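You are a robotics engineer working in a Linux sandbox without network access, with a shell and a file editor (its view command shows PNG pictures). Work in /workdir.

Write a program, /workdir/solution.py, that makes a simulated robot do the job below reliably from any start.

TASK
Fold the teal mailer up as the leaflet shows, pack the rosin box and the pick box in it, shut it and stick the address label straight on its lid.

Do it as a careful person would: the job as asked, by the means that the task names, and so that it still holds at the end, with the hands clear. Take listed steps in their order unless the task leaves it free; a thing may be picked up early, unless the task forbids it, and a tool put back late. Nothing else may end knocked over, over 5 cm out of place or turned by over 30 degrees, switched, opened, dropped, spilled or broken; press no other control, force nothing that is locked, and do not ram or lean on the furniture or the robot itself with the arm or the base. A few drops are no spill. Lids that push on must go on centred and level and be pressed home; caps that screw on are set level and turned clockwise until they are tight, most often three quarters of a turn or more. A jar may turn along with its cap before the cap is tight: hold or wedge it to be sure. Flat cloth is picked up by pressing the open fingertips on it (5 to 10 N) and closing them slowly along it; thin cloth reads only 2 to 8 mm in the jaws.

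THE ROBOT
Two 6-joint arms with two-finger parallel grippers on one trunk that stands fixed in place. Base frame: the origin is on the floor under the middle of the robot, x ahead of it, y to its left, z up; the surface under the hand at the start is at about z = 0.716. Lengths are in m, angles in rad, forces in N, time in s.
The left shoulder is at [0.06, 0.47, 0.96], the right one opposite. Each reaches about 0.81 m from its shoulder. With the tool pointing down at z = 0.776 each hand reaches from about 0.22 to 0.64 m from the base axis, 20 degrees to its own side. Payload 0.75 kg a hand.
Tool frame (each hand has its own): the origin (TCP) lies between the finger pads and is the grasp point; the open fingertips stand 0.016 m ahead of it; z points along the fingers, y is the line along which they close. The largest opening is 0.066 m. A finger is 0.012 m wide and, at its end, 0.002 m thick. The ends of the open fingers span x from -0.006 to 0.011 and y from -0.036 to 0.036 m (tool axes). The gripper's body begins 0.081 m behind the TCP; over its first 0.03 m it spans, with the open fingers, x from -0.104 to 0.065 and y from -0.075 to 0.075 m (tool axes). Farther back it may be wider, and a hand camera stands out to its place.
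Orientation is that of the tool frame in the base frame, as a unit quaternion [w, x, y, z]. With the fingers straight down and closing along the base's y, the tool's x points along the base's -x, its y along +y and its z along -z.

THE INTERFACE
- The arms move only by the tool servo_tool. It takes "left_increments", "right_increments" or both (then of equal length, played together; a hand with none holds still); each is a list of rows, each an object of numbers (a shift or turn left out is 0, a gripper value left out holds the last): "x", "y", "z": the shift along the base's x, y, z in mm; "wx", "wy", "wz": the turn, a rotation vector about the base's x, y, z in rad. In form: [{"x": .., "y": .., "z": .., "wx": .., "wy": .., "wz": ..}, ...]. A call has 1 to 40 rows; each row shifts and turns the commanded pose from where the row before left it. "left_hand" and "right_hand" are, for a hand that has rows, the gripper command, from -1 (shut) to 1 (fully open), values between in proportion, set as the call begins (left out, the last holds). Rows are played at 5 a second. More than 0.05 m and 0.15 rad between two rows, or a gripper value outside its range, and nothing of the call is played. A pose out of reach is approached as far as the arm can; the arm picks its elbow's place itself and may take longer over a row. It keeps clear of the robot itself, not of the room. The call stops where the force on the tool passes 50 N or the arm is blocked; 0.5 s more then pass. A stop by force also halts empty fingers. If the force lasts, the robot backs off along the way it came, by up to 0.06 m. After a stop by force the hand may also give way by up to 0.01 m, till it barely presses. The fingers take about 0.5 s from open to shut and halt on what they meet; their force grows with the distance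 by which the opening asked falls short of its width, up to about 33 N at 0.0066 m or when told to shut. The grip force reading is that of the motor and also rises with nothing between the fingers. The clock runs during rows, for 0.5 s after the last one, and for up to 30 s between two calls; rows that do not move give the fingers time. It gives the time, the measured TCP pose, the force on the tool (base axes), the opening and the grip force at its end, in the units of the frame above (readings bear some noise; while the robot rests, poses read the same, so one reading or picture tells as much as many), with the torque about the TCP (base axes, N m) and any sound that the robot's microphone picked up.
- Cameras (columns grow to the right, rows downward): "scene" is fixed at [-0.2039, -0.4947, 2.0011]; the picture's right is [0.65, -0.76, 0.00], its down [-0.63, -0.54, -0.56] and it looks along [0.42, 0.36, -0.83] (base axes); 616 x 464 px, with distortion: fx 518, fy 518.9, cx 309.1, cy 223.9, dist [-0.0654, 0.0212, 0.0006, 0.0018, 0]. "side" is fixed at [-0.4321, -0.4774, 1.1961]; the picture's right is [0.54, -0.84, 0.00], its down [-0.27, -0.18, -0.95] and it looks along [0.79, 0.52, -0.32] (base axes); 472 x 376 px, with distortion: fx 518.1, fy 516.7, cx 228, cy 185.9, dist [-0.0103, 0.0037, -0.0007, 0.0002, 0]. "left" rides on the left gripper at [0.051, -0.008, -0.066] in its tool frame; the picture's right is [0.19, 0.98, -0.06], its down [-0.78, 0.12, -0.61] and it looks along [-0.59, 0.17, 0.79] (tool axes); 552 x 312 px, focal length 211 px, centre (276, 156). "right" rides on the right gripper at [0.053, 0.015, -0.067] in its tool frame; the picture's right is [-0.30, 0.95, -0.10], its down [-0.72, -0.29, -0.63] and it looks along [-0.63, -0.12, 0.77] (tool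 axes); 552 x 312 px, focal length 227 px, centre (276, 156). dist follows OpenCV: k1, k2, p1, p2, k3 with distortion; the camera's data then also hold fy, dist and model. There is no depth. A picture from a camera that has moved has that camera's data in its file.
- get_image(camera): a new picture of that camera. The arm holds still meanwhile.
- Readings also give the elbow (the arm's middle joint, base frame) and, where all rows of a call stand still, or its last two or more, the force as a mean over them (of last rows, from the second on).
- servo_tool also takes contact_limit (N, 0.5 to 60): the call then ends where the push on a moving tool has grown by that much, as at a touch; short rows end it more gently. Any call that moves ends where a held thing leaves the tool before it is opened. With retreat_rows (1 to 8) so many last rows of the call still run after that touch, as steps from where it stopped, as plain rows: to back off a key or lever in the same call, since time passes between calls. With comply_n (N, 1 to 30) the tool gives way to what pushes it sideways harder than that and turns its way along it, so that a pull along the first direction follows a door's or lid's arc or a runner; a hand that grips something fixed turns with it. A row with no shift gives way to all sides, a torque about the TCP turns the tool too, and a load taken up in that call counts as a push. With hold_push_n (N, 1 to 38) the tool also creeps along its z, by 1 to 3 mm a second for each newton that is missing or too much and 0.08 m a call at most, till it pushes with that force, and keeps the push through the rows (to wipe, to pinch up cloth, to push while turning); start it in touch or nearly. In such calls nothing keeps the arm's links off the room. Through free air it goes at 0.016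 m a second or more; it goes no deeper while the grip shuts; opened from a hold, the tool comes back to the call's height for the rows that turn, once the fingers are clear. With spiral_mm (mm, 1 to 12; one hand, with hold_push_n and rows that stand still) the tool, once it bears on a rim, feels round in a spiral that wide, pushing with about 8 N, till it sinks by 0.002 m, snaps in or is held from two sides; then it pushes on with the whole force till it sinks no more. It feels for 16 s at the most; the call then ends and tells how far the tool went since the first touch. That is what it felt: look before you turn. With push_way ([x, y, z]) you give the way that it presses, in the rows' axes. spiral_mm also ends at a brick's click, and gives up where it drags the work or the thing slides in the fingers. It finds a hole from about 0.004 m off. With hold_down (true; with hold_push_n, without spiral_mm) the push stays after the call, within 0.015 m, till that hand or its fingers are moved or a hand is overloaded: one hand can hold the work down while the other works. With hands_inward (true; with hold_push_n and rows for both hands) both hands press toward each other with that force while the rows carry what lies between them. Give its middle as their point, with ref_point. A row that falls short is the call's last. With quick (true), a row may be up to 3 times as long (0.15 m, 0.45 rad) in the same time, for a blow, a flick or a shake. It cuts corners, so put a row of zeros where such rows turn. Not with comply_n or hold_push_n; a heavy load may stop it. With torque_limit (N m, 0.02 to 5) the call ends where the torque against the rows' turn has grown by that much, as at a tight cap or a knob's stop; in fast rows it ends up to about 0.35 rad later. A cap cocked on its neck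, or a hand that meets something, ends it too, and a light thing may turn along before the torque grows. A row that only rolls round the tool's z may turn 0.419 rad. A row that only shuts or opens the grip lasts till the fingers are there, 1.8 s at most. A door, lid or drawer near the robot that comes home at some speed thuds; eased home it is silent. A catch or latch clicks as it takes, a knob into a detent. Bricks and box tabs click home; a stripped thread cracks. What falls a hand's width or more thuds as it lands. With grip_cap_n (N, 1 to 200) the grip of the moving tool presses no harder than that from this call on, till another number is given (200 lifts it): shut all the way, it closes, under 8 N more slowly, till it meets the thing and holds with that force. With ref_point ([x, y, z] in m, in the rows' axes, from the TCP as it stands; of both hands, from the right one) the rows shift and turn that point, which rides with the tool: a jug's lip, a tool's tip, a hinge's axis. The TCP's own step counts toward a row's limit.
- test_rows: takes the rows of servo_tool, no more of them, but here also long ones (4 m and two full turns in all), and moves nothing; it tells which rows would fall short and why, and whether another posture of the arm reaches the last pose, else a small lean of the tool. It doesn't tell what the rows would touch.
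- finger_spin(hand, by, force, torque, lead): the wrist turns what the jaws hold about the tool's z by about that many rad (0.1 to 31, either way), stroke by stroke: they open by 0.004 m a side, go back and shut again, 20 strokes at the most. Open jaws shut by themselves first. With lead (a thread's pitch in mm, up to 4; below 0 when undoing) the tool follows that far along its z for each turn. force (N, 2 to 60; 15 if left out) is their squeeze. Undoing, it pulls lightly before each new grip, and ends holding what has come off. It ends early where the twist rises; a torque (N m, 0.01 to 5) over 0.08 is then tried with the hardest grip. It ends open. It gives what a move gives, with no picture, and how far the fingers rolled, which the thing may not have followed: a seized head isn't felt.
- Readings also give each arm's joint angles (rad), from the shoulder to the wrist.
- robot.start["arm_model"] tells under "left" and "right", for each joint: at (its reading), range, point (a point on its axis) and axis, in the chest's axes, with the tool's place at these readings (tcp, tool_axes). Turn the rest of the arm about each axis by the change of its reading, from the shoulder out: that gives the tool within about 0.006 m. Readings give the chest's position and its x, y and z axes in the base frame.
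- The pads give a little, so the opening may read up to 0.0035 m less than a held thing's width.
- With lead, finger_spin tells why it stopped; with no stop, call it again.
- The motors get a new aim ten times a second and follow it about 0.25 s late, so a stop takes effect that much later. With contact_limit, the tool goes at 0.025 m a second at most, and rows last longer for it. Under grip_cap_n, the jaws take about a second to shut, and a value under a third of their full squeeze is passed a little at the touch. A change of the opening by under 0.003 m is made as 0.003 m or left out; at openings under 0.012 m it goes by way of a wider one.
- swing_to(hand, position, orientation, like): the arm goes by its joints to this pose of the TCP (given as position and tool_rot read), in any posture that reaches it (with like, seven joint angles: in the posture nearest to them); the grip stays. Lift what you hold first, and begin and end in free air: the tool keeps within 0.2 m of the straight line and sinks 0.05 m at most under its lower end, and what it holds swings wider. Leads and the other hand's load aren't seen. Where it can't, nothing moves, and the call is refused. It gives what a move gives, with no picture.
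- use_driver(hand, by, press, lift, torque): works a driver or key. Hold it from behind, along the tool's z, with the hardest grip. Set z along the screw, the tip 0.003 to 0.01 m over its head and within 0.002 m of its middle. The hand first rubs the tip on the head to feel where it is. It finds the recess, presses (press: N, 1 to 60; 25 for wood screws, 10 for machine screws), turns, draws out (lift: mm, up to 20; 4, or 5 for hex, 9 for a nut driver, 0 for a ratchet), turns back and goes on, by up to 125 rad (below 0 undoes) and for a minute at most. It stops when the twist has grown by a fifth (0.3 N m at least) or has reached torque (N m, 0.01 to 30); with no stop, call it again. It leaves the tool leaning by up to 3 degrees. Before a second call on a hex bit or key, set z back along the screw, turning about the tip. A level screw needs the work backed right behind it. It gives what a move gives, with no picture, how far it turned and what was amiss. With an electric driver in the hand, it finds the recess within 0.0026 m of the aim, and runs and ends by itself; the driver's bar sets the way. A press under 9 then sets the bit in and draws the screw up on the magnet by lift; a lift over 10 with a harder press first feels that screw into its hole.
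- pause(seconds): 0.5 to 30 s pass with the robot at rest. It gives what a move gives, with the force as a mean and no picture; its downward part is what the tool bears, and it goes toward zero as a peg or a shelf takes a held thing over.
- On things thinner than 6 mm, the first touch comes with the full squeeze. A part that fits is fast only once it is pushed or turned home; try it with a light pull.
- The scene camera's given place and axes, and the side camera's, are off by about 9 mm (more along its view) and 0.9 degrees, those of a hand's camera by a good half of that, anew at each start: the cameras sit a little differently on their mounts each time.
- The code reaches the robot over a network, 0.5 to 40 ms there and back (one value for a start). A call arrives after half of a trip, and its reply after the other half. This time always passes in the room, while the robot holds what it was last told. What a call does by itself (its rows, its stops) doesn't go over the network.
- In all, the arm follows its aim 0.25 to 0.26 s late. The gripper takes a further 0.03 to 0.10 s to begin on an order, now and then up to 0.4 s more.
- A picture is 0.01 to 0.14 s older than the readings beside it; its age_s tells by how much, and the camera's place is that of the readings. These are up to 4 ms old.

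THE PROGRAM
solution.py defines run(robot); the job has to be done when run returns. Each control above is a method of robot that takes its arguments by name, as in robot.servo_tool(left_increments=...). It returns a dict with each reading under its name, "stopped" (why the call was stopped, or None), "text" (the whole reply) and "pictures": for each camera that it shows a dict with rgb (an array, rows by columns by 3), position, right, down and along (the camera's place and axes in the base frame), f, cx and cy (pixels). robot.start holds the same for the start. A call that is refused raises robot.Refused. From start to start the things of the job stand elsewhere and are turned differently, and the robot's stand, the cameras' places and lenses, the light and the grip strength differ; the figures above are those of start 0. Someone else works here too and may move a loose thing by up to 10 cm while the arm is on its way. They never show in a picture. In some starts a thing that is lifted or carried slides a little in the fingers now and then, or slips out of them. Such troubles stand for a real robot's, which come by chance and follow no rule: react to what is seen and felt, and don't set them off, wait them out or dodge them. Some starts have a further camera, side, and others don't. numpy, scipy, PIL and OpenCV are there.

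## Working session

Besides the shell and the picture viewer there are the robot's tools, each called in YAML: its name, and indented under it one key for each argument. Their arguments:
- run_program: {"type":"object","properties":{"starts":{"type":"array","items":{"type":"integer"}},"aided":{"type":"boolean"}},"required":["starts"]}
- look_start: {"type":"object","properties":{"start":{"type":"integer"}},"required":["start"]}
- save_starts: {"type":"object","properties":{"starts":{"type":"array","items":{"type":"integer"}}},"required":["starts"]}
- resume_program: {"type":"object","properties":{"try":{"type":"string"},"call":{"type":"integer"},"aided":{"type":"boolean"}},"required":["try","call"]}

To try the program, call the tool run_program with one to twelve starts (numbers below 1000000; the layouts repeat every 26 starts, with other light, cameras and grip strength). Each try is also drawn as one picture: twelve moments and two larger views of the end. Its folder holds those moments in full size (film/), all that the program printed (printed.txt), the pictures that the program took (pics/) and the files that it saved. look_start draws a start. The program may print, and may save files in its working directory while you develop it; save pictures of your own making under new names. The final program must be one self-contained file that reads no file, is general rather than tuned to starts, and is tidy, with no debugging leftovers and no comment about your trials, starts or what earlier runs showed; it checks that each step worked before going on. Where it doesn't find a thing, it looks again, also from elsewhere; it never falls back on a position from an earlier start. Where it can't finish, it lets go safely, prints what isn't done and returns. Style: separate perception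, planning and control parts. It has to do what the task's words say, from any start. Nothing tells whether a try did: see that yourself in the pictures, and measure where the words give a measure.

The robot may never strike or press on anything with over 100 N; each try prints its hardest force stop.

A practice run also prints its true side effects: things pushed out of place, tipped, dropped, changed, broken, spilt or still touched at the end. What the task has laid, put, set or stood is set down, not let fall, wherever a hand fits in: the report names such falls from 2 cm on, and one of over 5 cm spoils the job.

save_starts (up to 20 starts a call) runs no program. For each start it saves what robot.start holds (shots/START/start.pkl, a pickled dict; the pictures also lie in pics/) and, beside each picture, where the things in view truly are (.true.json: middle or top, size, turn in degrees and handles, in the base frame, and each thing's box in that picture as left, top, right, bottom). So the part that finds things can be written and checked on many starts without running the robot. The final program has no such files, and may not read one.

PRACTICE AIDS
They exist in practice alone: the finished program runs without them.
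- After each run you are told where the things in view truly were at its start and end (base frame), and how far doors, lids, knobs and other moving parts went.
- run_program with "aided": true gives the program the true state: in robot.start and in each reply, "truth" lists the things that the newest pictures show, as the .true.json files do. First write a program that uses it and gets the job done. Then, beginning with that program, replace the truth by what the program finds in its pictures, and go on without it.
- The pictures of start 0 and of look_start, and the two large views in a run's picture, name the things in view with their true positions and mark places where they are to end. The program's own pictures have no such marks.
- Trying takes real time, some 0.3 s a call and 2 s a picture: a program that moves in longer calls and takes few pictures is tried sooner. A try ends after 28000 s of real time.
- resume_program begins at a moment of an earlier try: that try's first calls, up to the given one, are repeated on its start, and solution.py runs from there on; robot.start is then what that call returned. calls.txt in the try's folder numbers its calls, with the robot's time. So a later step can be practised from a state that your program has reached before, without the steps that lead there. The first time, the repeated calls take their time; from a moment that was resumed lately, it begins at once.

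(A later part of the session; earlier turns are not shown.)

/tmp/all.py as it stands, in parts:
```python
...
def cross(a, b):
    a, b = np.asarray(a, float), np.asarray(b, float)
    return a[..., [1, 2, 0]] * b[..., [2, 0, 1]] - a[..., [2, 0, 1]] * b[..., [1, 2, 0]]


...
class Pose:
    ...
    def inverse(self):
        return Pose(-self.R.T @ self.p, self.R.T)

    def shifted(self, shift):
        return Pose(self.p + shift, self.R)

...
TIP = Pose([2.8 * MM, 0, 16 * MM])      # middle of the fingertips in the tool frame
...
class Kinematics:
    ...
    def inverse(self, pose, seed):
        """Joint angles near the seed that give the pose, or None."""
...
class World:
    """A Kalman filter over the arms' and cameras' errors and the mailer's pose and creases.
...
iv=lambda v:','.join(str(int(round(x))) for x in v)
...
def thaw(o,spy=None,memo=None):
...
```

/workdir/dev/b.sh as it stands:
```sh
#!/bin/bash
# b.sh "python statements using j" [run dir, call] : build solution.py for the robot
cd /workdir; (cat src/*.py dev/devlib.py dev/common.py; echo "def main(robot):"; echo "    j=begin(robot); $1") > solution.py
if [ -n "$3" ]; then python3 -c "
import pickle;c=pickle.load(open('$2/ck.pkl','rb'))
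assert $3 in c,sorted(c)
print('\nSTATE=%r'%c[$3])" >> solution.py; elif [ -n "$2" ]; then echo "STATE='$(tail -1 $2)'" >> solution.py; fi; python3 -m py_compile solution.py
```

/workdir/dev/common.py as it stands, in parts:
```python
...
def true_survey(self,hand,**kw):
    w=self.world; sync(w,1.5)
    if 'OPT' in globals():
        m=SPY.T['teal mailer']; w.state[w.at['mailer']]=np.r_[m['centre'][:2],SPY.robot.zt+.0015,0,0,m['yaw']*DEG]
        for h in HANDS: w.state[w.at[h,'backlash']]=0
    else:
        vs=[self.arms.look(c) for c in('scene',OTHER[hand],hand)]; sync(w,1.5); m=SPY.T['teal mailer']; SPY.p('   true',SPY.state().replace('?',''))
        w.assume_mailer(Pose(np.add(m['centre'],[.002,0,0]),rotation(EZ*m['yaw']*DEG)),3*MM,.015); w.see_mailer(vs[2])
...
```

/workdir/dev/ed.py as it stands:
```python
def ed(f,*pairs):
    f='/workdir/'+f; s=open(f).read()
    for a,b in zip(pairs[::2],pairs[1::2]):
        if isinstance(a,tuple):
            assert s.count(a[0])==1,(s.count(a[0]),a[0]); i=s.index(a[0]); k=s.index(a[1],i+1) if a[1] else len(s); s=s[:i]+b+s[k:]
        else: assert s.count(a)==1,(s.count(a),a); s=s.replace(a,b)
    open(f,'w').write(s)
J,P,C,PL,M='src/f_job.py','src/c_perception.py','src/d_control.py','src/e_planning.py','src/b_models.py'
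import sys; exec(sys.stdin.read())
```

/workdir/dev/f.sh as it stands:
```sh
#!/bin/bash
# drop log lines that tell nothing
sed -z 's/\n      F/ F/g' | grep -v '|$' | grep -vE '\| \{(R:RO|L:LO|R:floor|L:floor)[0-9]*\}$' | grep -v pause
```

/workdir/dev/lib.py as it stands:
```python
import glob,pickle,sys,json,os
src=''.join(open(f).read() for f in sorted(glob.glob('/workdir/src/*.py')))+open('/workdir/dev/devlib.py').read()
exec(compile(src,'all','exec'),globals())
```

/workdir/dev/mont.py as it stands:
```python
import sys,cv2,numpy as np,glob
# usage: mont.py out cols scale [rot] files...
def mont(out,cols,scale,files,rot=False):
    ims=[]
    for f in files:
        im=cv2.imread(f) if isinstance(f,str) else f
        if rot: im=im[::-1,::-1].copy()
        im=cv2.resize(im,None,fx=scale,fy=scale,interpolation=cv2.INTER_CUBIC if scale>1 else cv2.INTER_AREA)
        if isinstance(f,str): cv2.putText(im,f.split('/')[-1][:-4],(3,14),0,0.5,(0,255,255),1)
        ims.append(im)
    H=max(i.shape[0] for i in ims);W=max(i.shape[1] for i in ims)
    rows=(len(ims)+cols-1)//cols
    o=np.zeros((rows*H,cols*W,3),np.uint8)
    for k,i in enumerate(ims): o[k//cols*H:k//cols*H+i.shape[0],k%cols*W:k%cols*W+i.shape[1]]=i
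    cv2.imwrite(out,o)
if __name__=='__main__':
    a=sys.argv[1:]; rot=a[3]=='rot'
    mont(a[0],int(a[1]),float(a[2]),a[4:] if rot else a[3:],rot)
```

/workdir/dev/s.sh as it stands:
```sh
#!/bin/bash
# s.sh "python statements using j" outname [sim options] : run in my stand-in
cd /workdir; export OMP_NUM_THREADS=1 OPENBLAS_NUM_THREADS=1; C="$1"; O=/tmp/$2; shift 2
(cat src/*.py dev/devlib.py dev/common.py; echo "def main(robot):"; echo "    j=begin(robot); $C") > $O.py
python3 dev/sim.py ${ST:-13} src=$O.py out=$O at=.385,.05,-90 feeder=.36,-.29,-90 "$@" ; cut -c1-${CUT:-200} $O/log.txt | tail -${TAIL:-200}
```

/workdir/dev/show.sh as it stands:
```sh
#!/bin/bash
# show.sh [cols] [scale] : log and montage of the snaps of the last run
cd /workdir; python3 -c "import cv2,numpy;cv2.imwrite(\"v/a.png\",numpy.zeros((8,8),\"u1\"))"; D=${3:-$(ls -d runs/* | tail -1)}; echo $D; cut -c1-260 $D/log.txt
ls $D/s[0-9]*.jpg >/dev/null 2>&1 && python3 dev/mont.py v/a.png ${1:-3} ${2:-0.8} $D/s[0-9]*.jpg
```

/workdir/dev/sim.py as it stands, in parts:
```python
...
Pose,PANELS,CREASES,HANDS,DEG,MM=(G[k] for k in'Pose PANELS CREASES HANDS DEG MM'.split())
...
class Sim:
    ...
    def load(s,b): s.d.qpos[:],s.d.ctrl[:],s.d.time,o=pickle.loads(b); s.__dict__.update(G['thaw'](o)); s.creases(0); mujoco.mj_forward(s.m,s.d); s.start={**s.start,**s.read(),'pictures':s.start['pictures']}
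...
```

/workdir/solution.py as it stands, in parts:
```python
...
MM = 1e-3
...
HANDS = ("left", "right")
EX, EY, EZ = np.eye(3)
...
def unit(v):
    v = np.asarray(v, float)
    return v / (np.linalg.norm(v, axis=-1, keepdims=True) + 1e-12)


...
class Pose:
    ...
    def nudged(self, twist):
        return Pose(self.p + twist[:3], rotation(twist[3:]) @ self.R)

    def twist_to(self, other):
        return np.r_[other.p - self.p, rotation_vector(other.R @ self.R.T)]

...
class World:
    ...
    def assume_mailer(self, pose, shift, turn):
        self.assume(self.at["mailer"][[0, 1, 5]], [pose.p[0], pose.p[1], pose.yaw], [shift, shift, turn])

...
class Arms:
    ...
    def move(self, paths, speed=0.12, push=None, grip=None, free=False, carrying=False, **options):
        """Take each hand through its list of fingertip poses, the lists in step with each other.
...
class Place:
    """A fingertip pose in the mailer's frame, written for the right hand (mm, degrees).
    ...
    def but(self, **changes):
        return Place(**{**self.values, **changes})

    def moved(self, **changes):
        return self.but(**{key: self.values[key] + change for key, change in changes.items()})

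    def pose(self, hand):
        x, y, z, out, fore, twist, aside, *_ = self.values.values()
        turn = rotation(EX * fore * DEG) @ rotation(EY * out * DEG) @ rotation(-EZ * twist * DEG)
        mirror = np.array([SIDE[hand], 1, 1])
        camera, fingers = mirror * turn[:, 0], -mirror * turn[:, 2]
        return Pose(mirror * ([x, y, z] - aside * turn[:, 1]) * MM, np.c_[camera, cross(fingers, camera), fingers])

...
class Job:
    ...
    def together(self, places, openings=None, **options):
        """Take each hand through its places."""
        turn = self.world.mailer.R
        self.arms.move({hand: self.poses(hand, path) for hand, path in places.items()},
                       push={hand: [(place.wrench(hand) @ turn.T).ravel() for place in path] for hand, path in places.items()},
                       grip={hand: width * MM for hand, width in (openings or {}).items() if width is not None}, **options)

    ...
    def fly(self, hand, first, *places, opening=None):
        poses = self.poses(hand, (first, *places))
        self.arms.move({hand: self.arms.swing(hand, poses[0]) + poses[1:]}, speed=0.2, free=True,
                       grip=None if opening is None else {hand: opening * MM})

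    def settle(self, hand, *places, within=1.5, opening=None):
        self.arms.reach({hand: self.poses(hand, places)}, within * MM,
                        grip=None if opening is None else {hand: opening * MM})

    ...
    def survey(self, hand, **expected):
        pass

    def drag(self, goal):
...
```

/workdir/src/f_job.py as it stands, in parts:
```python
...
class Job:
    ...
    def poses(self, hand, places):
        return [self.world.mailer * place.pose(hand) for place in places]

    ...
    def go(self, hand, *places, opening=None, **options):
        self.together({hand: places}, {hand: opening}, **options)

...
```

```bash
cd /workdir
python3 dev/ed.py <<'E'
ed(J,("    def drag(self, goal):","    # ---- folding"),'''    def drag(self, goal):
        """Slide the flat blank with a fingertip in each notch between a back ear and a wing."""
        peg = Place(104, 119.5, -1.5, out=16, fore=3, twist=90)
        mouth, clear = peg.but(x=122, y=126), Place(150, 60, 130, out=20, twist=60)
        for hand in HANDS:
            self.fly(hand, mouth.moved(z=90), opening=66)
            self.survey(hand)
        for hand in HANDS:
            self.settle(hand, mouth.moved(z=8), within=3, opening=0)
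        self.together(dict.fromkeys(HANDS, [mouth.but(press=5), peg.but(press=5, inward=3)]), speed=0.05)
        start = self.world.mailer
        stations = [start.nudged(start.twist_to(goal) * share) for share in (0, 0.02, 0.25, 0.5, 0.75, 1)]
        paths = {hand: [station * peg.pose(hand) for station in stations] for hand in HANDS}
        self.arms.move({hand: path[1:] for hand, path in paths.items()}, speed=0.06,
                       push={hand: [np.r_[3 * unit(b.p - a.p) - 5 * EZ, 0, 0, 0] for a, b in zip(path, path[1:])]
                             for hand, path in paths.items()})
        self.world.assume_mailer(goal, 6 * MM, 0.04)
        self.together(dict.fromkeys(HANDS, [peg.moved(x=8, y=2, z=3), mouth.moved(z=30), clear]))

''')
E
dev/s.sh "j.drag(Pose([.385,0.05,j.world.mailer.p[2]],rotation(-EZ*np.pi/2)))" d at=.273,-.07,-70 feeder=.37,-.4,-90
dev/b.sh "j.drag(Pose([.385,0,j.world.mailer.p[2]],rotation(-EZ*np.pi/2)));j.survey('left');assert j.world.mailer.p[0]>.375;j.raise_back_wall('left');j.fold_back_wall('left');j.fold_front_wall('left');j.fold_ears('left');j.fold_ears('right');j.fold_side('left',HOLD);j.fold_side('right',HOLD_WALL);snap('scene','left','right')" runs/044_start9 37
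sed -i "s/vs=\[self.arms.look(c) for c in('scene',OTHER\[hand\],hand)\]/vs=[0]+[self.arms.look(c) for c in('scene',hand)]/" dev/common.py solution.py
```

```text
sim 19s real 1s calls 7 END  M275,-65,727/-68
1 L -230,-40,151 w66.0 R 230,-40,151 w66.0 | M273,-70,727/-70
2 L -121,127,88 |
3 R 122,127,88 |
4 L -122,125,6 w0.0 |
5 R 122,125,6 w0.0 |
6 L -124,125,-1 e-20,5,1 F-30,-2,27 R 98,116,-1 e-6,-4,1 | M269,-68,727/-70 {L:table23 R:RBE0 R:RW0 R:table42}
7 L -123,126,-1 e8,-169,0 R 96,126,-1 e31,-97,1 | M275,-65,727/-68 FORCE STOP {L:table32 R:RBE0 R:RW0 R:table30}
EXC Trouble('a move was cut short') drag>_move>move
   self.arms.move({hand: path[1:] for hand, path in paths.items()}, speed=0.06,
```

resume_program:
  try: "044_start9"
  call: 37
  aided: true

```text
start 9: the program ran to its end; ended at 73 s after 9 calls; force stops 1, the hardest at 52 N; side effects: none; picture: runs/046_start9/film.png
truly, at the start (base frame, m): teal mailer middle [0.273, -0.071, 0.731], turned -81.0 degrees; rosin box middle [0.26, 0.251, 0.741], turned -62.0 degrees; teal mailer inside top [0.277, -0.071, 0.733], turned -81.0 degrees; pick box middle [0.383, 0.3, 0.739], turned 56.0 degrees; address label middle [0.334, -0.361, 0.805], turned -89.0 degrees; teal mailer left inner wall middle [0.242, 0.12, 0.731], turned to 0.0 degrees (shut 90.0, open 0.0); teal mailer left back ear middle [0.338, 0.054, 0.731], turned to 0.0 degrees (shut 90.0, open 0.0); teal mailer left wall top middle [0.248, 0.086, 0.731], turned to 0.0 degrees (shut 90.0, open 0.0); teal mailer left outer wall middle [0.253, 0.052, 0.731], turned to -0.0 degrees (shut 90.0, open 0.0); teal mailer left lid wing middle [0.424, 0.059, 0.731], turned to 0.0 degrees (shut 90.0, open 0.0);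 teal mailer right outer wall middle [0.292, -0.195, 0.731], turned to -0.0 degrees (shut 90.0, open 0.0); teal mailer right back ear middle [0.374, -0.17, 0.731], turned to 0.0 degrees (shut 90.0, open 0.0); teal mailer right wall top middle [0.298, -0.229, 0.731], turned to 0.0 degrees (shut 90.0, open 0.0); teal mailer right inner wall middle [0.303, -0.263, 0.731], turned to 0.0 degrees (shut 90.0, open 0.0); teal mailer right front ear middle [0.208, -0.197, 0.731], turned to -0.0 degrees (shut 90.0, open 0.0); teal mailer back wall middle [0.357, -0.058, 0.731], turned to -0.0 degrees (shut 90.0, open 0.0)
truly, at the end (base frame, m): teal mailer middle [0.273, -0.071, 0.731], turned -81.0 degrees; rosin box middle [0.26, 0.251, 0.741], turned -62.0 degrees; teal mailer inside top [0.277, -0.071, 0.733], turned -81.0 degrees; pick box middle [0.383, 0.3, 0.739], turned 56.0 degrees; address label middle [0.334, -0.361, 0.805], turned -89.0 degrees; teal mailer right back ear middle [0.374, -0.17, 0.731], turned to 0.0 degrees (shut 90.0, open 0.0); teal mailer left back ear middle [0.338, 0.054, 0.731], turned to 0.0 degrees (shut 90.0, open 0.0); teal mailer left lid wing middle [0.424, 0.059, 0.731], turned to 0.0 degrees (shut 90.0, open 0.0); teal mailer right lid wing middle [0.457, -0.149, 0.731], turned to 0.0 degrees (shut 90.0, open 0.0); teal mailer right outer wall middle [0.292, -0.195, 0.731], turned to -0.0 degrees (shut 90.0, open 0.0); teal mailer left outer wall middle [0.253, 0.052, 0.731], turned to -0.0 degrees (shut 90.0, open 0.0); teal mailer right wall top middle [0.298, -0.229, 0.731], turned to 0.0 degrees (shut 90.0, open 0.0); teal mailer left wall top middle [0.248, 0.086, 0.731], turned to 0.0 degrees (shut 90.0, open 0.0); teal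 mailer back wall middle [0.357, -0.058, 0.731], turned to -0.0 degrees (shut 90.0, open 0.0); teal mailer lid middle [0.44, -0.045, 0.731], turned to -0.0 degrees (shut 90.0, open 0.0); teal mailer right inner wall middle [0.303, -0.263, 0.731], turned to 0.0 degrees (shut 90.0, open 0.0)
truly, parts that move: teal mailer left inner wall turns from 90 (shut) to 0 (open) degrees: 0 at the start, 0 to 0 on the way, 0 at the end; teal mailer left back ear turns from 90 (shut) to 0 (open) degrees: 0 at the start, 0 to 0 on the way, 0 at the end; teal mailer left wall top turns from 90 (shut) to 0 (open) degrees: 0 at the start, 0 to 0 on the way, 0 at the end; teal mailer left outer wall turns from 90 (shut) to 0 (open) degrees: -0 at the start, -0 to -0 on the way, -0 at the end; teal mailer left lid wing turns from 90 (shut) to 0 (open) degrees: 0 at the start, 0 to 0 on the way, 0 at the end; teal mailer right outer wall turns from 90 (shut) to 0 (open) degrees: -0 at the start, -0 to -0 on the way, -0 at the end; teal mailer right back ear turns from 90 (shut) to 0 (open) degrees: 0 at the start, 0 to 0 on the way, 0 at the end; teal mailer right wall top turns from 90 (shut) to 0 (open) degrees: 0 at the start, 0 to 0 on the way, 0 at the end
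```

```bash
cd /workdir; dev/show.sh | dev/f.sh | grep -v '^   true' | cut -c1-150
```

```text
runs/046_start9
38 L -120,127,88 e2,1,-1 w65.9 | M273,-71,731/-81
40 see left 130 0.97 est [274.8 -70.4 730.5] -81.0 dtip [ 1.   0.2 -0.3] 
43 see right 134 0.95 est [274.1 -71.2 730.5] -81.0 dtip [ 0.2  1.6 -0.1] 
46 L -122,125,0 e-18,6,2 R 123,124,0 e19,5,1 | stopped in row 5 (left hand): the force on the tool passed its limit at 52 N (the readings are from aft
EXC Trouble('a move was cut short') drag>together>_move>move
   self.arms.move({hand: self.poses(hand, path) for hand, path in places.items()},
```

```bash
cd /workdir
python3 dev/ed.py <<'E'
ed(J,("    def drag(self, goal):","    # ---- folding"),'''    def drag(self, goal, grip=Place(80, 10, 1.5, out=12, fore=5, twist=90), pull=3, press=7):
        self.arms.move({hand: self.poses(hand, [grip.moved(x=30, z=80), grip.moved(z=10)]) for hand in HANDS},
                       grip=dict.fromkeys(HANDS, 0), free=True, speed=0.2)
        start = self.world.mailer
        stations = [start] + [start.nudged(start.twist_to(goal) * share) for share in (0, 0.02, 0.25, 0.5, 0.75, 1)]
        paths = {hand: [station * grip.pose(hand) for station in stations] for hand in HANDS}
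        self.arms.move(paths, speed=0.06, push={hand: [np.zeros(6)] + [np.r_[pull * unit(b.p - a.p) - press * EZ, 0, 0, 0] for a, b in zip(path, path[1:])]
                                                for hand, path in paths.items()})
        self.world.assume_mailer(goal, 6 * MM, 0.04)
        self.arms.move({hand: self.poses(hand, [grip, grip.moved(z=15), Place(160, 0, 130, out=20, twist=45)]) for hand in HANDS},
                       grip=dict.fromkeys(HANDS, 0))

''')
E
G="Pose([.385,0.0,j.world.mailer.p[2]],rotation(-EZ*np.pi/2))"
for mt in .55 .75 .9; do for a in "" ",pull=5,press=14" ",Place(125,0,1.5,out=12,fore=8,twist=90)"; do echo "mut $mt $a"; dev/s.sh "j.drag($G$a)" d at=.273,-.07,-81 feeder=.37,-.4,-90 mut=$mt | grep '^3 '; done; done
```

```text
mut .55 
3 L -129,140,2 e1,-4,0 F-7,-10,14 R 32,114,2 e4,-5,0 F10,-14,17 | front=1 M376,-6,727/-88 {L:floor17 R:floor19}
mut .55 ,pull=5,press=14
3 L -126,135,1 e3,-9,0 F-5,-13,21 R 33,106,1 e4,-12,0 F12,-18,28 | front=2 M371,-8,727/-89 {L:floor26 R:floor25}
mut .55 ,Place(125,0,1.5,out=12,fore=8,twist=90)
3 L -124,0,2 e51,-141,1 R 125,0,2 e53,-102,0 F-2,0,16 | LIMIT out of reach left deck {L:LO3 R:RO8}
mut .75 
3 L -127,135,2 e2,-9,0 F-7,-12,14 R 36,98,1 e7,-21,0 F15,-22,26 | front=1 RO=1 M353,-16,727/-86 {L:floor22 R:floor29}
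mut .75 ,pull=5,press=14
3 L -99,64,2 e30,-80,0 R 66,31,2 e37,-88,0 | front=2 LO=1 M299,-51,727/-87 FORCE STOP {L:floor24 R:floor31}
mut .75 ,Place(125,0,1.5,out=12,fore=8,twist=90)
3 L -124,0,2 e51,-141,1 R 125,0,2 e53,-102,0 F-2,0,16 | LIMIT out of reach left deck {L:LO3 R:RO8}
mut .9 
3 L -94,45,2 e36,-99,1 R 79,11,1 e50,-108,0 | FORCE STOP {L:floor18 L:LO6 R:floor31}
mut .9 ,pull=5,press=14
3 L -85,28,2 e44,-116,0 R 79,11,1 e50,-108,0 | front=1 FORCE STOP {L:floor18 R:floor32}
mut .9 ,Place(125,0,1.5,out=12,fore=8,twist=90)
3 L -124,0,2 e51,-141,1 R 125,0,2 e53,-102,0 F-2,0,16 | LIMIT out of reach left deck {L:LO3 R:RO8}
```

```bash
cd /workdir && python3 dev/ed.py <<'E'
ed(J,("    def drag(self, goal, grip","    # ---- folding"),'''    def drag(self, goal, grip=Place(125, 10, 1.5, twist=90), pull=3, press=7, lean=10):
        """Slide the flat blank under two fingertips that trail behind their hands."""
        start = self.world.mailer
        stations = [start.nudged(start.twist_to(goal) * share) for share in (0, 0, 0.02, 0.25, 0.5, 0.75, 1)]
        paths, pushes = {}, {}
        for hand in HANDS:
            upright = [station * grip.pose(hand) for station in stations]
            way = unit(upright[-1].p - upright[0].p)
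            paths[hand] = [pose.nudged(np.r_[0, 0, 0, cross(EZ, way) * lean * DEG]) for pose in upright]
            pushes[hand] = [np.r_[along * way - down * EZ, 0, 0, 0] for along, down in [(0, 0), (0, press)] + [(pull, press)] * 5]
        self.arms.move({hand: [path[0].shifted(80 * MM * EZ), path[0].shifted(10 * MM * EZ)] for hand, path in paths.items()},
                       grip=dict.fromkeys(HANDS, 0), free=True, speed=0.2)
        self.arms.move(paths, speed=0.06, push=pushes)
        self.world.assume_mailer(goal, 6 * MM, 0.04)
        self.arms.move({hand: [path[-1], path[-1].shifted(100 * MM * EZ)] for hand, path in paths.items()})

''')
E
G="Pose([.385,0.06,j.world.mailer.p[2]],rotation(-EZ*np.pi/2))"
for mt in .55 .75 .9; do for a in ",lean=0" ",lean=10" ",lean=18" ",lean=10,press=4,pull=2"; do echo -n "mut $mt $a: "; dev/s.sh "j.drag($G$a)" d at=.29,-.07,-81 feeder=.37,-.4,-90 mut=$mt | grep -E '^3 |EXC'; done; done
```

```text
mut .55 ,lean=0: 3 L -237,145,1 R 13,103,1 e2,-2,0 F11,-11,13 | M382,55,727/-90 {L:LO8 R:RO8}
mut .55 ,lean=10: 3 L -235,144,2 F-5,-10,11 R 16,102,2 e4,-3,0 F16,-16,13 | M379,52,727/-89 {L:LO9 R:RO11}
mut .55 ,lean=18: 3 L -235,144,2 F-4,-10,12 R 13,105,2 F24,-24,8 | M380,53,727/-89 {L:LO11 R:RO12}
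mut .55 ,lean=10,press=4,pull=2: 3 L -235,145,2 R 14,103,2 e3,-2,0 F15,-15,10 | M379,53,727/-88 {L:LO8 R:RO9}
mut .75 ,lean=0: 3 L -237,143,1 R 20,98,1 e9,-6,0 F15,-14,16 | RT=1 M373,46,727/-88 {L:LO12 R:RO11}
mut .75 ,lean=10: 3 L -234,142,2 e2,-2,0 F-4,-11,12 R 21,98,2 e9,-7,0 F18,-17,15 | RT=1 M372,43,727/-88 {L:LO10 R:RO13}
mut .75 ,lean=18: 3 L -232,140,2 e3,-4,1 F-3,-12,12 R 13,104,2 F24,-24,8 | RT=1 M373,44,727/-88 {L:LO12 R:RO14}
mut .75 ,lean=10,press=4,pull=2: 3 L -234,144,2 R 17,101,2 e6,-4,0 F16,-15,11 | M374,47,727/-87 {L:LO9 R:RO11}
mut .9 ,lean=0: 3 L -236,143,1 R 26,95,1 e14,-10,0 F18,-17,18 | LT=1 RT=2 M359,30,727/-85 {L:LO10 R:RO16}
mut .9 ,lean=10: 3 L -232,140,2 e3,-3,0 F-3,-11,11 R 24,96,2 e12,-9,0 F19,-19,16 | RT=1 M362,31,727/-86 {L:LO11 R:RO15}
mut .9 ,lean=18: 3 L -231,138,2 e5,-6,1 F-2,-13,12 R 13,104,2 F23,-24,8 | RT=1 M364,35,727/-87 {L:LO12 R:RO15}
mut .9 ,lean=10,press=4,pull=2: 3 L -233,143,2 e2,-1,0 R 19,99,2 e7,-5,0 F16,-16,11 | RT=1 M367,40,727/-86 {L:LO10 R:RO12}
```

```bash
cd /workdir
python3 dev/ed.py <<'E'
ed(J,"pull=3, press=7, lean=10","pull=3, press=6, lean=5")
E
dev/b.sh "
    for k in range(2): j.drag(Pose([.385,0,j.world.mailer.p[2]],rotation(-EZ*np.pi/2)),Place(125,25,1.5,twist=90));j.fly('left',Place(130,0,110,twist=45),opening=66);j.survey('left')
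    assert j.world.mailer.p[0]>.375;j.fly('right',PARKED);j.raise_back_wall('left');j.fold_back_wall('left');j.fold_front_wall('left');j.fold_ears('left');j.fold_ears('right');j.fold_side('left',HOLD);j.fold_side('right',HOLD_WALL);snap('scene','left','right')" runs/044_start9 37
```

```text
(no output)
```

resume_program:
  try: "044_start9"
  call: 37
  aided: true

```text
start 9: the program ran to its end; ended at 278 s after 85 calls; force stops 1, the hardest at 52 N; side effects: kit mailer left front ear is still touched; kit mailer right side is still touched; picture: runs/047_start9/film.png
truly, at the start (base frame, m): teal mailer middle [0.273, -0.071, 0.731], turned -81.0 degrees; rosin box middle [0.26, 0.251, 0.741], turned -62.0 degrees; teal mailer inside top [0.277, -0.071, 0.733], turned -81.0 degrees; pick box middle [0.383, 0.3, 0.739], turned 56.0 degrees; address label middle [0.334, -0.361, 0.805], turned -89.0 degrees; teal mailer left inner wall middle [0.242, 0.12, 0.731], turned to 0.0 degrees (shut 90.0, open 0.0); teal mailer left back ear middle [0.338, 0.054, 0.731], turned to 0.0 degrees (shut 90.0, open 0.0); teal mailer left wall top middle [0.248, 0.086, 0.731], turned to 0.0 degrees (shut 90.0, open 0.0); teal mailer left outer wall middle [0.253, 0.052, 0.731], turned to -0.0 degrees (shut 90.0, open 0.0); teal mailer left lid wing middle [0.424, 0.059, 0.731], turned to 0.0 degrees (shut 90.0, open 0.0); teal mailer right outer wall middle [0.292, -0.195, 0.731], turned to -0.0 degrees (shut 90.0, open 0.0); teal mailer right back ear middle [0.374, -0.17, 0.731], turned to 0.0 degrees (shut 90.0, open 0.0); teal mailer right wall top middle [0.298, -0.229, 0.731], turned to 0.0 degrees (shut 90.0, open 0.0); teal mailer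 right inner wall middle [0.303, -0.263, 0.731], turned to 0.0 degrees (shut 90.0, open 0.0); teal mailer right front ear middle [0.208, -0.197, 0.731], turned to -0.0 degrees (shut 90.0, open 0.0); teal mailer back wall middle [0.357, -0.058, 0.731], turned to -0.0 degrees (shut 90.0, open 0.0)
truly, at the end (base frame, m): teal mailer middle [0.395, -0.01, 0.736], turned -91.0 degrees; rosin box middle [0.26, 0.251, 0.741], turned -62.0 degrees; teal mailer inside top [0.399, -0.01, 0.737], turned -91.0 degrees; pick box middle [0.383, 0.3, 0.739], turned 56.0 degrees; address label middle [0.334, -0.361, 0.805], turned -89.0 degrees; teal mailer right wall top middle [0.393, -0.17, 0.731], turned to 1.9 degrees (shut 90.0, open 0.0); teal mailer left front ear middle [0.363, 0.101, 0.764], turned to 26.8 degrees (shut 90.0, open 0.0); teal mailer right outer wall middle [0.393, -0.135, 0.732], turned to -0.2 degrees (shut 90.0, open 0.0); teal mailer right inner wall middle [0.392, -0.204, 0.731], turned to 0.1 degrees (shut 90.0, open 0.0); teal mailer left outer wall middle [0.397, 0.115, 0.735], turned to -8.1 degrees (shut 90.0, open 0.0); teal mailer left wall top middle [0.398, 0.149, 0.731], turned to 5.2 degrees (shut 90.0, open 0.0); teal mailer right front ear middle [0.338, -0.121, 0.765], turned to -28.4 degrees (shut 90.0, open 0.0); teal mailer right back ear middle [0.456, -0.125, 0.762], turned to -16.7 degrees (shut 90.0, open 0.0); teal mailer left inner wall middle [0.398, 0.184, 0.731], turned to 1.5 degrees (shut 90.0, open 0.0); teal mailer left back ear middle [0.429, 0.076, 0.77], turned to 95.2 degrees (shut 90.0, open 0.0); teal mailer right lid wing middle [0.454, -0.119, 0.848], turned to -1.3 degrees (shut 90.0, open 0.0)
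truly, parts that move: teal mailer left inner wall turns from 90 (shut) to 0 (open) degrees: 0 at the start, 0 to 1.5 on the way, 1.5 at the end; teal mailer left back ear turns from 90 (shut) to 0 (open) degrees: 0 at the start, -30.9 to 167.3 on the way, 95.2 at the end; teal mailer left wall top turns from 90 (shut) to 0 (open) degrees: 0 at the start, 0 to 5.2 on the way, 5.2 at the end; teal mailer left outer wall turns from 90 (shut) to 0 (open) degrees: -0 at the start, -8.2 to -0 on the way, -8.1 at the end; teal mailer left lid wing turns from 90 (shut) to 0 (open) degrees: 0 at the start, -0.7 to 1.5 on the way, 1 at the end; teal mailer right outer wall turns from 90 (shut) to 0 (open) degrees: -0 at the start, -0.2 to 4.2 on the way, -0.2 at the end; teal mailer right back ear turns from 90 (shut) to 0 (open) degrees: 0 at the start, -33.4 to 0.1 on the way, -16.7 at the end; teal mailer right wall top turns from 90 (shut) to 0 (open) degrees: 0 at the start, 0 to 1.9 on the way, 1.9 at the end
```

```bash
cd /workdir; dev/show.sh | dev/f.sh | grep -v '^   true' | cut -c1-150
```

```text
runs/047_start9
38 L -125,24,9 e0,-1,-2 w0.0 R 126,22,11 e1,-3,-1 w0.0 | M273,-71,731/-81
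39 L -171,163,2 e1,-1,1 R 75,128,2 e0,3,1 F6,-11,12 | M369,-13,731/-86
43 see left 203 0.93 est [370.8 -12.7 730.5] -86.3 dtip [ 0.1 -0.8 -0.1] 
45 L -133,45,2 e2,-3,1 R 113,33,2 e-2,1,1 | M381,-5,731/-89
49 see left 221 0.9 est [383.3  -5.3 730.5] -89.2 dtip [-0.4 -1.   0.4] 
53 see left 92 0.9 est [383.4  -5.6 730.5] -89.2 dtip [-0.9 -0.8  0.2] 
56 L -106,86,1 e0,2,2 F-8,-9,21 w64.8 | M382,-5,731/-89
59 L -110,77,14 e-4,1,1 F9,9,9 w59.4 | back=23 LBE=9 M381,-4,731/-88
60 L -105,79,74 w65.9 | back=4 lid=-1 M379,-3,734/-88/tilt3
63 R 40,-15,6 e0,0,3 F5,-5,38 w61.0 | M379,-3,731/-88
65 see left 164 0.77 est [381.2  -3.4 730.5] -87.8 dtip [-0.1  0.2  0. ] back=4 lid=-2
   tight left j5 0.21 slack 0.23
   tight left j5 0.21 slack 0.23
70 L -107,30,47 e-2,5,2 w54.5 | back=84 LBE=25 LW=-1
   tight left j5 0.21 slack 0.49
   tight left j5 0.21 slack 0.49
72 L -176,30,121 e-1,-3,-1 w54.0 | back=40 LBE=11
73 R 46,-15,103 w60.5 | M378,-4,731/-88
75 R 146,0,13 | RW=-1
76 R 147,2,7 e1,2,4 F7,-6,43 w61.6 | RT=1 M379,-4,731/-88
79 see left 126 0.8 est [381.   -3.3 730.5] -87.7 dtip [ 1.2  0.5 -1.2] back=40 LBE=11 RW=-1
80 L -67,181,32 | back=42 LW=1 RFE=1
81 L -72,10,38 e-1,15,16 F-5,4,19 | back=145 LBE=-18 LT=1 LW=2 RBE=-17 RT=2
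83 L -179,112,94 | back=89 LBE=-15
85 R 150,2,105 e-1,2,2 w60.5 | lid=1 RT=1 M378,-4,731/-88
89 see left 87 0.93 est [379.5  -3.3 730.5] -87.7 dtip [ 0.2  0.8 -0.5] back=89 lid=1 LBE=-16 LT=1 LW=2 RFE=1 RBE=-17 RT=1 RW=-1
95 L -101,-80,13 e-2,-3,0 F-11,-9,26 w59.7 | front=25 LFE=3
96 L -98,-76,76 e1,3,2 w65.9 | front=6 back=88 LFE=1 M380,-5,731/-88
101 see left 88 0.85 est [381.3  -5.8 730.5] -88.0 dtip [-0.7  1.3  0.4] front=6 back=88 lid=1 LBE=-15 LT=1 LW=2 RFE=2 RBE=-17 RT=1 RW=-1
104 L 6,-62,41 e1,-21,-9 F-16,-15,1 | front=35 RFE=2 RO=4 RT=2 M384,-5,738/-89/tilt4
105 L 8,10,39 e3,-3,15 F-6,-6,20 w43.2 | front=147 LFE=-22 RFE=-22 RT=1 M385,-5,731/-89
107 L -99,-59,106 w44.0 | front=92 LFE=-28 RFE=-28
111 see left 172 0.95 est [385.8  -5.3 730.6] -89.0 dtip [-0.8  1.2 -0.8] front=93 back=87 lid=1 LFE=-28 LBE=-15 LW=1 RFE=-27 RBE=-17 RT=2
114 L -100,106,18 w0.0 | back=85
115 L -131,55,11 | LBE=15
116 L -67,59,36 w48.1 | back=74 LBE=130
117 L -67,51,37 w8.6 | back=93 LBE=167 LW=1 M385,-5,732/-89
119 L -147,42,110 w47.8 | LBE=95 M385,-5,731/-89
121 L -130,-56,10 e0,-2,-1 | LFE=4
122 L -117,-44,21 e-50,15,-16 w48.1 | LFE=27 LO=-8 LT=5 LI=2 RT=2 M395,-10,736/-91/tilt2 stopped in row 5 (left hand): the force on the tool passed it
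EXC Trouble('a move was cut short') fold_ears>go>together>_move>move
   self.arms.move({hand: self.poses(hand, path) for hand, path in places.items()},
```

```bash
cd /workdir && R="ratio=.62 at=.385,0,-90 feeder=.37,-.36,-90 resume=/tmp/all call=46"; echo OLD; dev/s.sh "j.fold_ears('left')" e1 $R mut=.9 | dev/f.sh | tail -7
python3 dev/ed.py <<'E'
ed(J,("            track = ((36, -26","            pinch = path[-1]"),'''            track = ((41, -12, 7, 42), (42, 0, 9, 44), (37, 20, 21, 52), (27, 35, 30, 55), (12, 41, 34, 58),
                     (-3, 38, 36, 60), (-16, 31, 37, 61), (-23, 19, 37, 62))
            path = [Place(90 + x, end * (54 - y), z, out=out, aside=-24 * end) for x, y, z, out in track]
            start = path[0].but(x=104, y=106 * end, z=14, out=46, aside=0)
            self.fly(hand, start.moved(x=50, z=100), start.moved(x=25, z=50), start, opening=0)
            self.go(hand, start.but(x=116, y=98 * end, z=10), path[0].but(x=126, y=90 * end, aside=0))
            self.go(hand, path[0], path[0], *path, opening=48)
''')
E
echo NEW; dev/s.sh "j.fold_ears('left')" e1 $R mut=.9 | dev/f.sh | tail -12;  dev/s.sh "j.fold_ears('left')" e1 $R mut=.9 mu=.6 | dev/f.sh | tail -7
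```

```text
OLD
54 L -146,42,111 w48.0 | back=88 lid=1 LBE=97 LO=-2 M380,1,728/-88/tilt1 {L:LBE2 R:RO14}
56 L -130,-54,11 | LFE=8 M380,1,728/-88 {L:LFE0 R:RO14}
57 L -71,-52,36 e-4,7,-1 w48.2 | front=80 back=89 LFE=124 LO=-5 RFE=-9 RO=5 M380,1,738/-88/tilt6 {!L.cam:LI0 L:LFE4 R:RO17}
58 L -71,-50,35 e-4,0,-2 w10.0 | front=91 LFE=160 LO=-4 RFE=-8 RO=3 M380,1,733/-88/tilt3 {L:front7 L:LFE5 R:RO20}
60 L -146,-42,110 w48.0 | front=88 LFE=94 LBE=96 LO=-3 RO=1 M380,1,729/-88/tilt1 {L:LFE2 R:RO15}
61 L -230,-40,149 | front=89 LO=-2 M380,1,728/-88/tilt1 {R:RO15}
62 R 151,-1,103 | LO=-1 RT=2 M380,1,728/-88 {R:RO12}
NEW
sim 174s real 4s calls 57 END front=93 back=91 LFE=2 LBE=35 LO=-80 LT=26 LI=38 RFE=-11 RBE=-10 RO=10 RT=8 M400,-4,761/-94/tilt17
47 R 146,0,13 w60.0 | front=94 back=89 lid=2 LFE=-10 LBE=-4 LT=1 LW=5 RFE=-10 RBE=-9 RT=2 M380,1,727/-88
48 R 146,0,4 F1,-2,28 | M380,1,727/-87 {R:RO14}
49 L -104,106,14 w0.0 | back=88 M380,1,727/-88 {L:LW0 R:RO14}
51 L -98,72,32 e-31,13,-5 F-35,-16,18 w49.0 | back=93 LBE=59 LO=-44 LT=17 LI=37 RO=8 RT=3 M389,-3,747/-91/tilt10 {!L.cam:LI21 L:LBE3 L:LO22 R:RO26}
52 L -92,74,37 e-25,24,0 F-18,3,3 w9.2 | front=93 back=92 LBE=30 LO=-48 LT=19 LI=42 RT=5 M390,-4,749/-91/tilt11 {!L.cam:LI16 L:LBE2 L:LO13 R:RO21}
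54 L -147,43,116 w48.0 | back=89 LBE=35 LO=-23 LT=7 LI=22 RFE=-9 RBE=-10 RO=6 RT=3 M383,-1,737/-88/tilt6 {!L.cam:LI15 L:LBE4 L:LO5 R:RO19}
56 L -126,-90,7 | M383,0,737/-88/tilt6 {R:RO15}
57 L -108,-46,27 e-41,13,-10 w47.8 | back=91 LFE=2 LO=-80 LT=26 LI=38 RFE=-11 RO=10 RT=8 M400,-4,761/-94/tilt17 FORCE STOP {L:LFE0 L:LO32 R:RO29 R:RT4}
EXC Trouble('a move was cut short') fold_ears>go>together>_move>move
   self.arms.move({hand: self.poses(hand, path) for hand, path in places.items()},
52 L -92,75,37 e-25,25,0 F-17,3,3 w9.1 | front=93 back=92 LBE=30 LO=-48 LT=20 LI=43 RT=5 M389,-4,749/-91/tilt11 {!L.cam:LI16 L:LBE2 L:LO12 R:RO21}
54 L -147,43,116 w48.0 | back=89 LBE=34 LO=-23 LT=8 LI=23 RFE=-9 RBE=-10 RO=6 RT=3 M382,-1,737/-88/tilt6 {!L.cam:LI16 L:LBE4 L:LO5 R:RO19}
55 L -104,-106,15 w0.0 | LI=22 {R:RO15}
56 L -126,-90,7 | M382,0,737/-88/tilt6 {R:RO15}
57 L -108,-46,27 e-41,13,-10 w47.8 | back=91 LFE=-2 LO=-81 LT=26 LI=38 RFE=-11 RO=10 RT=8 M400,-4,761/-94/tilt17 FORCE STOP {L:LFE0 L:LO31 R:RO29 R:RT4}
EXC Trouble('a move was cut short') fold_ears>go>together>_move>move
   self.arms.move({hand: self.poses(hand, path) for hand, path in places.items()},
```

```bash
cd /workdir && ls runs/047_start9/film; python3 -c "
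import cv2
im=cv2.imread('runs/047_start9/film.png');print(im.shape);cv2.imwrite('v/a.png',im[600:])"; cat dev/ft.py; python3 dev/ft.py runs/047_start9 left 120 121 122; grep -E '^12[12]' runs/047_start9/log.txt
```

```text
00_60s.png
01_72s.png
02_85s.png
03_91s.png
04_109s.png
05_122s.png
06_146s.png
07_174s.png
08_191s.png
09_214s.png
10_252s.png
11_278s.png
(1000, 1280, 3)
from lib import *
c=pickle.load(open(sys.argv[1]+'/ck.pkl','rb')); h=sys.argv[2]
for n in map(int,sys.argv[3:]):
    if n not in c: continue
    w=thaw(pickle.loads(zlib.decompress(base64.b64decode(c[n])))[2]).world; t=w.mailer.inverse()*w.tip(h); o=w.opening[h]/2
    print(n,(t([[0,-o,0],[0,o,0]])*1e3).round(1).tolist(),'axis',(t.R[:,2]/DEG).round(1))
120 [[-99.9, -104.0, 16.0], [-99.9, -104.0, 16.0]] axis [ 43.9  -0.  -36.9]
121 [[-130.4, -56.1, 10.2], [-130.4, -56.1, 10.2]] axis [ 41.7  -0.3 -39.3]
122 [[-117.7, -68.5, 20.7], [-116.7, -20.4, 20.7]] axis [ 47.6  -1.  -31.9]
121 L -130,-56,10 e0,-2,-1 | LFE=4
122 L -117,-44,21 e-50,15,-16 w48.1 | LFE=27 LO=-8 LT=5 LI=2 RT=2 M395,-10,736/-91/tilt2 stopped in row 5 (left hand): the force on the tool passed its limit at 52 N (the readings are from after the stop); the commanded
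```

View /workdir/v/a.png

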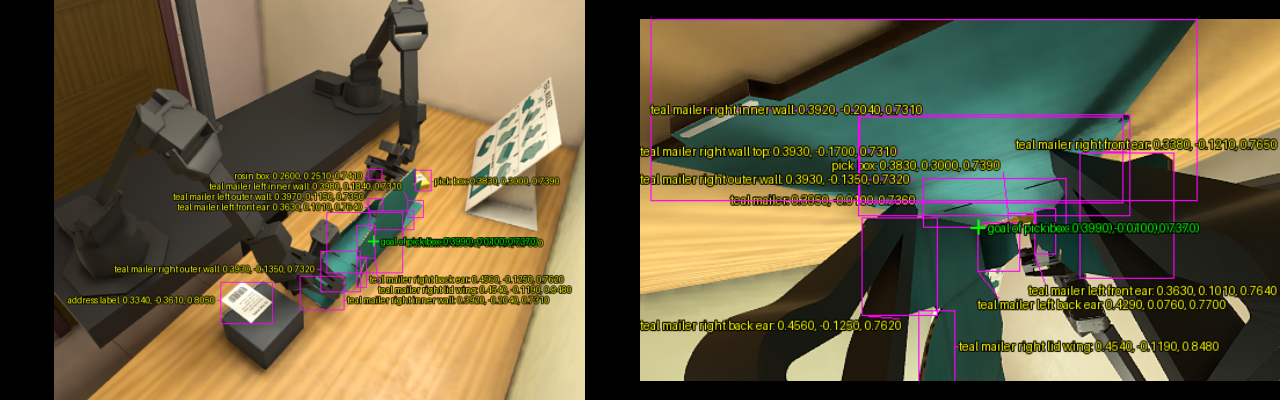

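```bash
cd /workdir && python3 - <<'E'
import sys; sys.path.insert(0,'dev')
from lib import *
for n in range(26):
    w=World(pickle.load(open(f'shots/{n}/start.pkl','rb')))
    print(n,*[f"{iv(TIP.inverse()(w.mounts[h].p)*1e3)} {w.mounts[h].R[:,2].round(2)}" for h in HANDS],end=' | ' if n%2==0 else '\n')
c=pickle.load(open('runs/047_start9/ck.pkl','rb'))
for n in (115,116,121,122):
    j=thaw(pickle.loads(zlib.decompress(base64.b64decode(c[n])))[2]); r=j.arms.reading; print(n,j.world.joints['left'].round(2),r['left_contact_force'],r['left_moment'])
print(r['text'])
E
```

```text
0 48,-9,-82 [-0.59  0.17  0.79] 50,14,-82 [-0.63 -0.12  0.77] | 1 52,-13,-85 [-0.55  0.16  0.82] 54,9,-82 [-0.52 -0.11  0.85]
2 44,-10,-82 [-0.55  0.1   0.83] 49,10,-82 [-0.58 -0.12  0.81] | 3 41,-11,-79 [-0.52  0.17  0.84] 46,15,-83 [-0.54 -0.15  0.83]
4 43,-16,-83 [-0.54  0.14  0.83] 45,14,-81 [-0.61 -0.15  0.78] | 5 46,-18,-85 [-0.61  0.17  0.77] 48,14,-80 [-0.53 -0.15  0.83]
6 53,-12,-84 [-0.56  0.18  0.81] 52,12,-82 [-0.61 -0.14  0.78] | 7 41,-15,-81 [-0.54  0.11  0.84] 46,14,-83 [-0.51 -0.18  0.84]
8 47,-17,-81 [-0.65  0.12  0.75] 46,6,-84 [-0.56 -0.2   0.8 ] | 9 43,-12,-83 [-0.52  0.12  0.85] 50,9,-81 [-0.56 -0.21  0.8 ]
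10 52,-17,-85 [-0.59  0.16  0.79] 48,7,-82 [-0.57 -0.12  0.81] | 11 51,-19,-83 [-0.53  0.1   0.84] 52,9,-80 [-0.62 -0.21  0.75]
12 47,-10,-82 [-0.52  0.1   0.85] 46,16,-78 [-0.54 -0.17  0.82] | 13 44,-19,-81 [-0.53  0.07  0.84] 45,10,-81 [-0.55 -0.22  0.8 ]
14 47,-12,-80 [-0.6   0.21  0.77] 54,8,-81 [-0.51 -0.15  0.84] | 15 44,-20,-82 [-0.58  0.11  0.81] 45,5,-82 [-0.63 -0.23  0.75]
16 52,-14,-83 [-0.57  0.08  0.82] 52,18,-82 [-0.6  -0.15  0.79] | 17 47,-10,-86 [-0.57  0.12  0.82] 52,12,-83 [-0.54 -0.08  0.84]
18 46,-12,-82 [-0.6   0.2   0.77] 46,12,-80 [-0.51 -0.18  0.84] | 19 47,-19,-81 [-0.51  0.15  0.85] 46,12,-83 [-0.6  -0.13  0.79]
20 48,-18,-84 [-0.58  0.13  0.81] 53,16,-84 [-0.61 -0.18  0.77] | 21 44,-18,-83 [-0.61  0.19  0.77] 51,12,-82 [-0.61 -0.17  0.78]
22 44,-14,-83 [-0.56  0.12  0.82] 49,19,-81 [-0.6  -0.16  0.78] | 23 52,-13,-86 [-0.63  0.14  0.76] 44,8,-79 [-0.54 -0.19  0.82]
24 48,-11,-83 [-0.57  0.2   0.8 ] 51,18,-83 [-0.55 -0.18  0.82] | 25 47,-12,-86 [-0.59  0.1   0.8 ] 49,15,-81 [-0.6  -0.15  0.79]
115 [ 0.47  0.75  1.79  1.37  0.72 -2.3 ] [5.8, -2.2, -3.6] [-0.06, 0.08, -0.09]
116 [ 0.52  0.84  1.68  1.66  0.88 -2.46] [-4.4, 2.4, 2.7] [0.09, -0.06, 0.08]
121 [ 0.63  0.61  2.17  1.81  0.66 -2.69] [-4.0, 1.7, 2.5] [0.1, -0.08, 0.05]
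122 [ 0.58  0.67  2.13  1.88  0.84 -2.8 ] [4.4, -2.0, -1.7] [0.24, -0.25, -0.08]
t: 278.4
left_position: [0.3333, 0.1223, 0.7628]
left_tool_rot: [0.336, 0.648, 0.599, -0.33]
left_contact_force: [4.4, -2.0, -1.7]
left_moment: [0.24, -0.25, -0.08]
left_width: 0.0481
left_finger_force: 0.8
left_joint angles: [0.578, 0.674, 0.0, 2.133, 1.876, 0.84, -2.801]
left_elbow: [0.2558, 0.342, 1.1568]
right_position: [0.3809, -0.1623, 0.7458]
right_tool_rot: [-0.245, 0.688, -0.631, -0.263]
right_contact_force: [-1.5, -5.1, 6.9]
right_moment: [-0.08, -0.08, -0.04]
right_width: 0.0613
right_finger_force: 2.6
right_joint angles: [0.483, 0.668, 0.0, 1.981, 1.382, 0.677, -2.386]
right_elbow: [0.2659, -0.3619, 1.159]
left joints allow a turn about the tool's z of: [0.175, -5.76]
chest position: [-0.0001, -0.0002, 0.96]
chest axes: [[1.0, -0.0001, 0.0002], [0.0001, 1.0, 0.0001], [-0.0002, -0.0001, 1.0]]
stops so far: 1, the hardest at 52 N
stopped in row 5 (left hand): the force on the tool passed its limit at 52 N (the readings are from after the stop); the commanded pose is now the measured one
```

```bash
cd /workdir && dev/b.sh "
    track = ((35, 22, 18, 52), (26, 36, 25, 55), (19,39,28,56),(12, 41, 31, 58),(-3, 38, 35, 60), (-16, 31, 36, 61))
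    for x,y,z,o in track:
        j.go('left',Place(90+x,y-54,z,out=o,aside=24),opening=48);ft(j,'left');SPY.p('F',j.arms.reading['left_contact_force']);snap('left')" runs/047_start9 121
```

```text
(no output)
```

resume_program:
  try: "047_start9"
  call: 121
  aided: true

```text
start 9: the program ran to its end; ended at 284 s after 12 calls; force stops 0; side effects: kit mailer left front ear is still touched; kit mailer right side is still touched; picture: runs/048_start9/film.png
truly, at the start (base frame, m): teal mailer middle [0.273, -0.071, 0.731], turned -81.0 degrees; rosin box middle [0.26, 0.251, 0.741], turned -62.0 degrees; teal mailer inside top [0.277, -0.071, 0.733], turned -81.0 degrees; pick box middle [0.383, 0.3, 0.739], turned 56.0 degrees; address label middle [0.334, -0.361, 0.805], turned -89.0 degrees; teal mailer left inner wall middle [0.242, 0.12, 0.731], turned to 0.0 degrees (shut 90.0, open 0.0); teal mailer left back ear middle [0.338, 0.054, 0.731], turned to 0.0 degrees (shut 90.0, open 0.0); teal mailer left wall top middle [0.248, 0.086, 0.731], turned to 0.0 degrees (shut 90.0, open 0.0); teal mailer left outer wall middle [0.253, 0.052, 0.731], turned to -0.0 degrees (shut 90.0, open 0.0); teal mailer left lid wing middle [0.424, 0.059, 0.731], turned to 0.0 degrees (shut 90.0, open 0.0); teal mailer right outer wall middle [0.292, -0.195, 0.731], turned to -0.0 degrees (shut 90.0, open 0.0); teal mailer right back ear middle [0.374, -0.17, 0.731], turned to 0.0 degrees (shut 90.0, open 0.0); teal mailer right wall top middle [0.298, -0.229, 0.731], turned to 0.0 degrees (shut 90.0, open 0.0); teal mailer right inner wall middle [0.303, -0.263, 0.731], turned to 0.0 degrees (shut 90.0, open 0.0); teal mailer right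 front ear middle [0.208, -0.197, 0.731], turned to -0.0 degrees (shut 90.0, open 0.0); teal mailer back wall middle [0.357, -0.058, 0.731], turned to -0.0 degrees (shut 90.0, open 0.0)
truly, at the end (base frame, m): teal mailer middle [0.386, -0.005, 0.732], turned -89.0 degrees; rosin box middle [0.26, 0.251, 0.741], turned -62.0 degrees; teal mailer inside top [0.39, -0.005, 0.733], turned -89.0 degrees; pick box middle [0.383, 0.3, 0.739], turned 56.0 degrees; address label middle [0.334, -0.361, 0.805], turned -89.0 degrees; teal mailer right wall top middle [0.388, -0.165, 0.731], turned to 1.4 degrees (shut 90.0, open 0.0); teal mailer left front ear middle [0.348, 0.072, 0.765], turned to 119.4 degrees (shut 90.0, open 0.0); teal mailer right outer wall middle [0.388, -0.13, 0.731], turned to 0.3 degrees (shut 90.0, open 0.0); teal mailer right inner wall middle [0.389, -0.199, 0.732], turned to 0.1 degrees (shut 90.0, open 0.0); teal mailer right back ear middle [0.45, -0.117, 0.761], turned to -16.7 degrees (shut 90.0, open 0.0); teal mailer left outer wall middle [0.384, 0.12, 0.732], turned to -1.4 degrees (shut 90.0, open 0.0); teal mailer left back ear middle [0.417, 0.083, 0.764], turned to 95.2 degrees (shut 90.0, open 0.0); teal mailer right front ear middle [0.318, -0.117, 0.759], turned to -28.4 degrees (shut 90.0, open 0.0); teal mailer front wall middle [0.328, -0.006, 0.763], turned to 82.5 degrees (shut 90.0, open 0.0); teal mailer left wall top middle [0.384, 0.155, 0.731], turned to 1.0 degrees (shut 90.0, open 0.0); teal mailer right lid wing middle [0.447, -0.11, 0.847], turned to -1.3 degrees (shut 90.0, open 0.0)
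truly, parts that move: teal mailer left inner wall turns from 90 (shut) to 0 (open) degrees: 0 at the start, 0 to 0.8 on the way, 0.8 at the end; teal mailer left back ear turns from 90 (shut) to 0 (open) degrees: 0 at the start, -30.9 to 167.3 on the way, 95.2 at the end; teal mailer left wall top turns from 90 (shut) to 0 (open) degrees: 0 at the start, 0 to 2.2 on the way, 1 at the end; teal mailer left outer wall turns from 90 (shut) to 0 (open) degrees: -0 at the start, -4 to -0 on the way, -1.4 at the end; teal mailer left lid wing turns from 90 (shut) to 0 (open) degrees: 0 at the start, -0.7 to 1.5 on the way, 1 at the end; teal mailer right outer wall turns from 90 (shut) to 0 (open) degrees: -0 at the start, -0.1 to 4.2 on the way, 0.3 at the end; teal mailer right back ear turns from 90 (shut) to 0 (open) degrees: 0 at the start, -33.4 to 0.1 on the way, -16.7 at the end; teal mailer right wall top turns from 90 (shut) to 0 (open) degrees: 0 at the start, 0 to 1.6 on the way, 1.4 at the end
```

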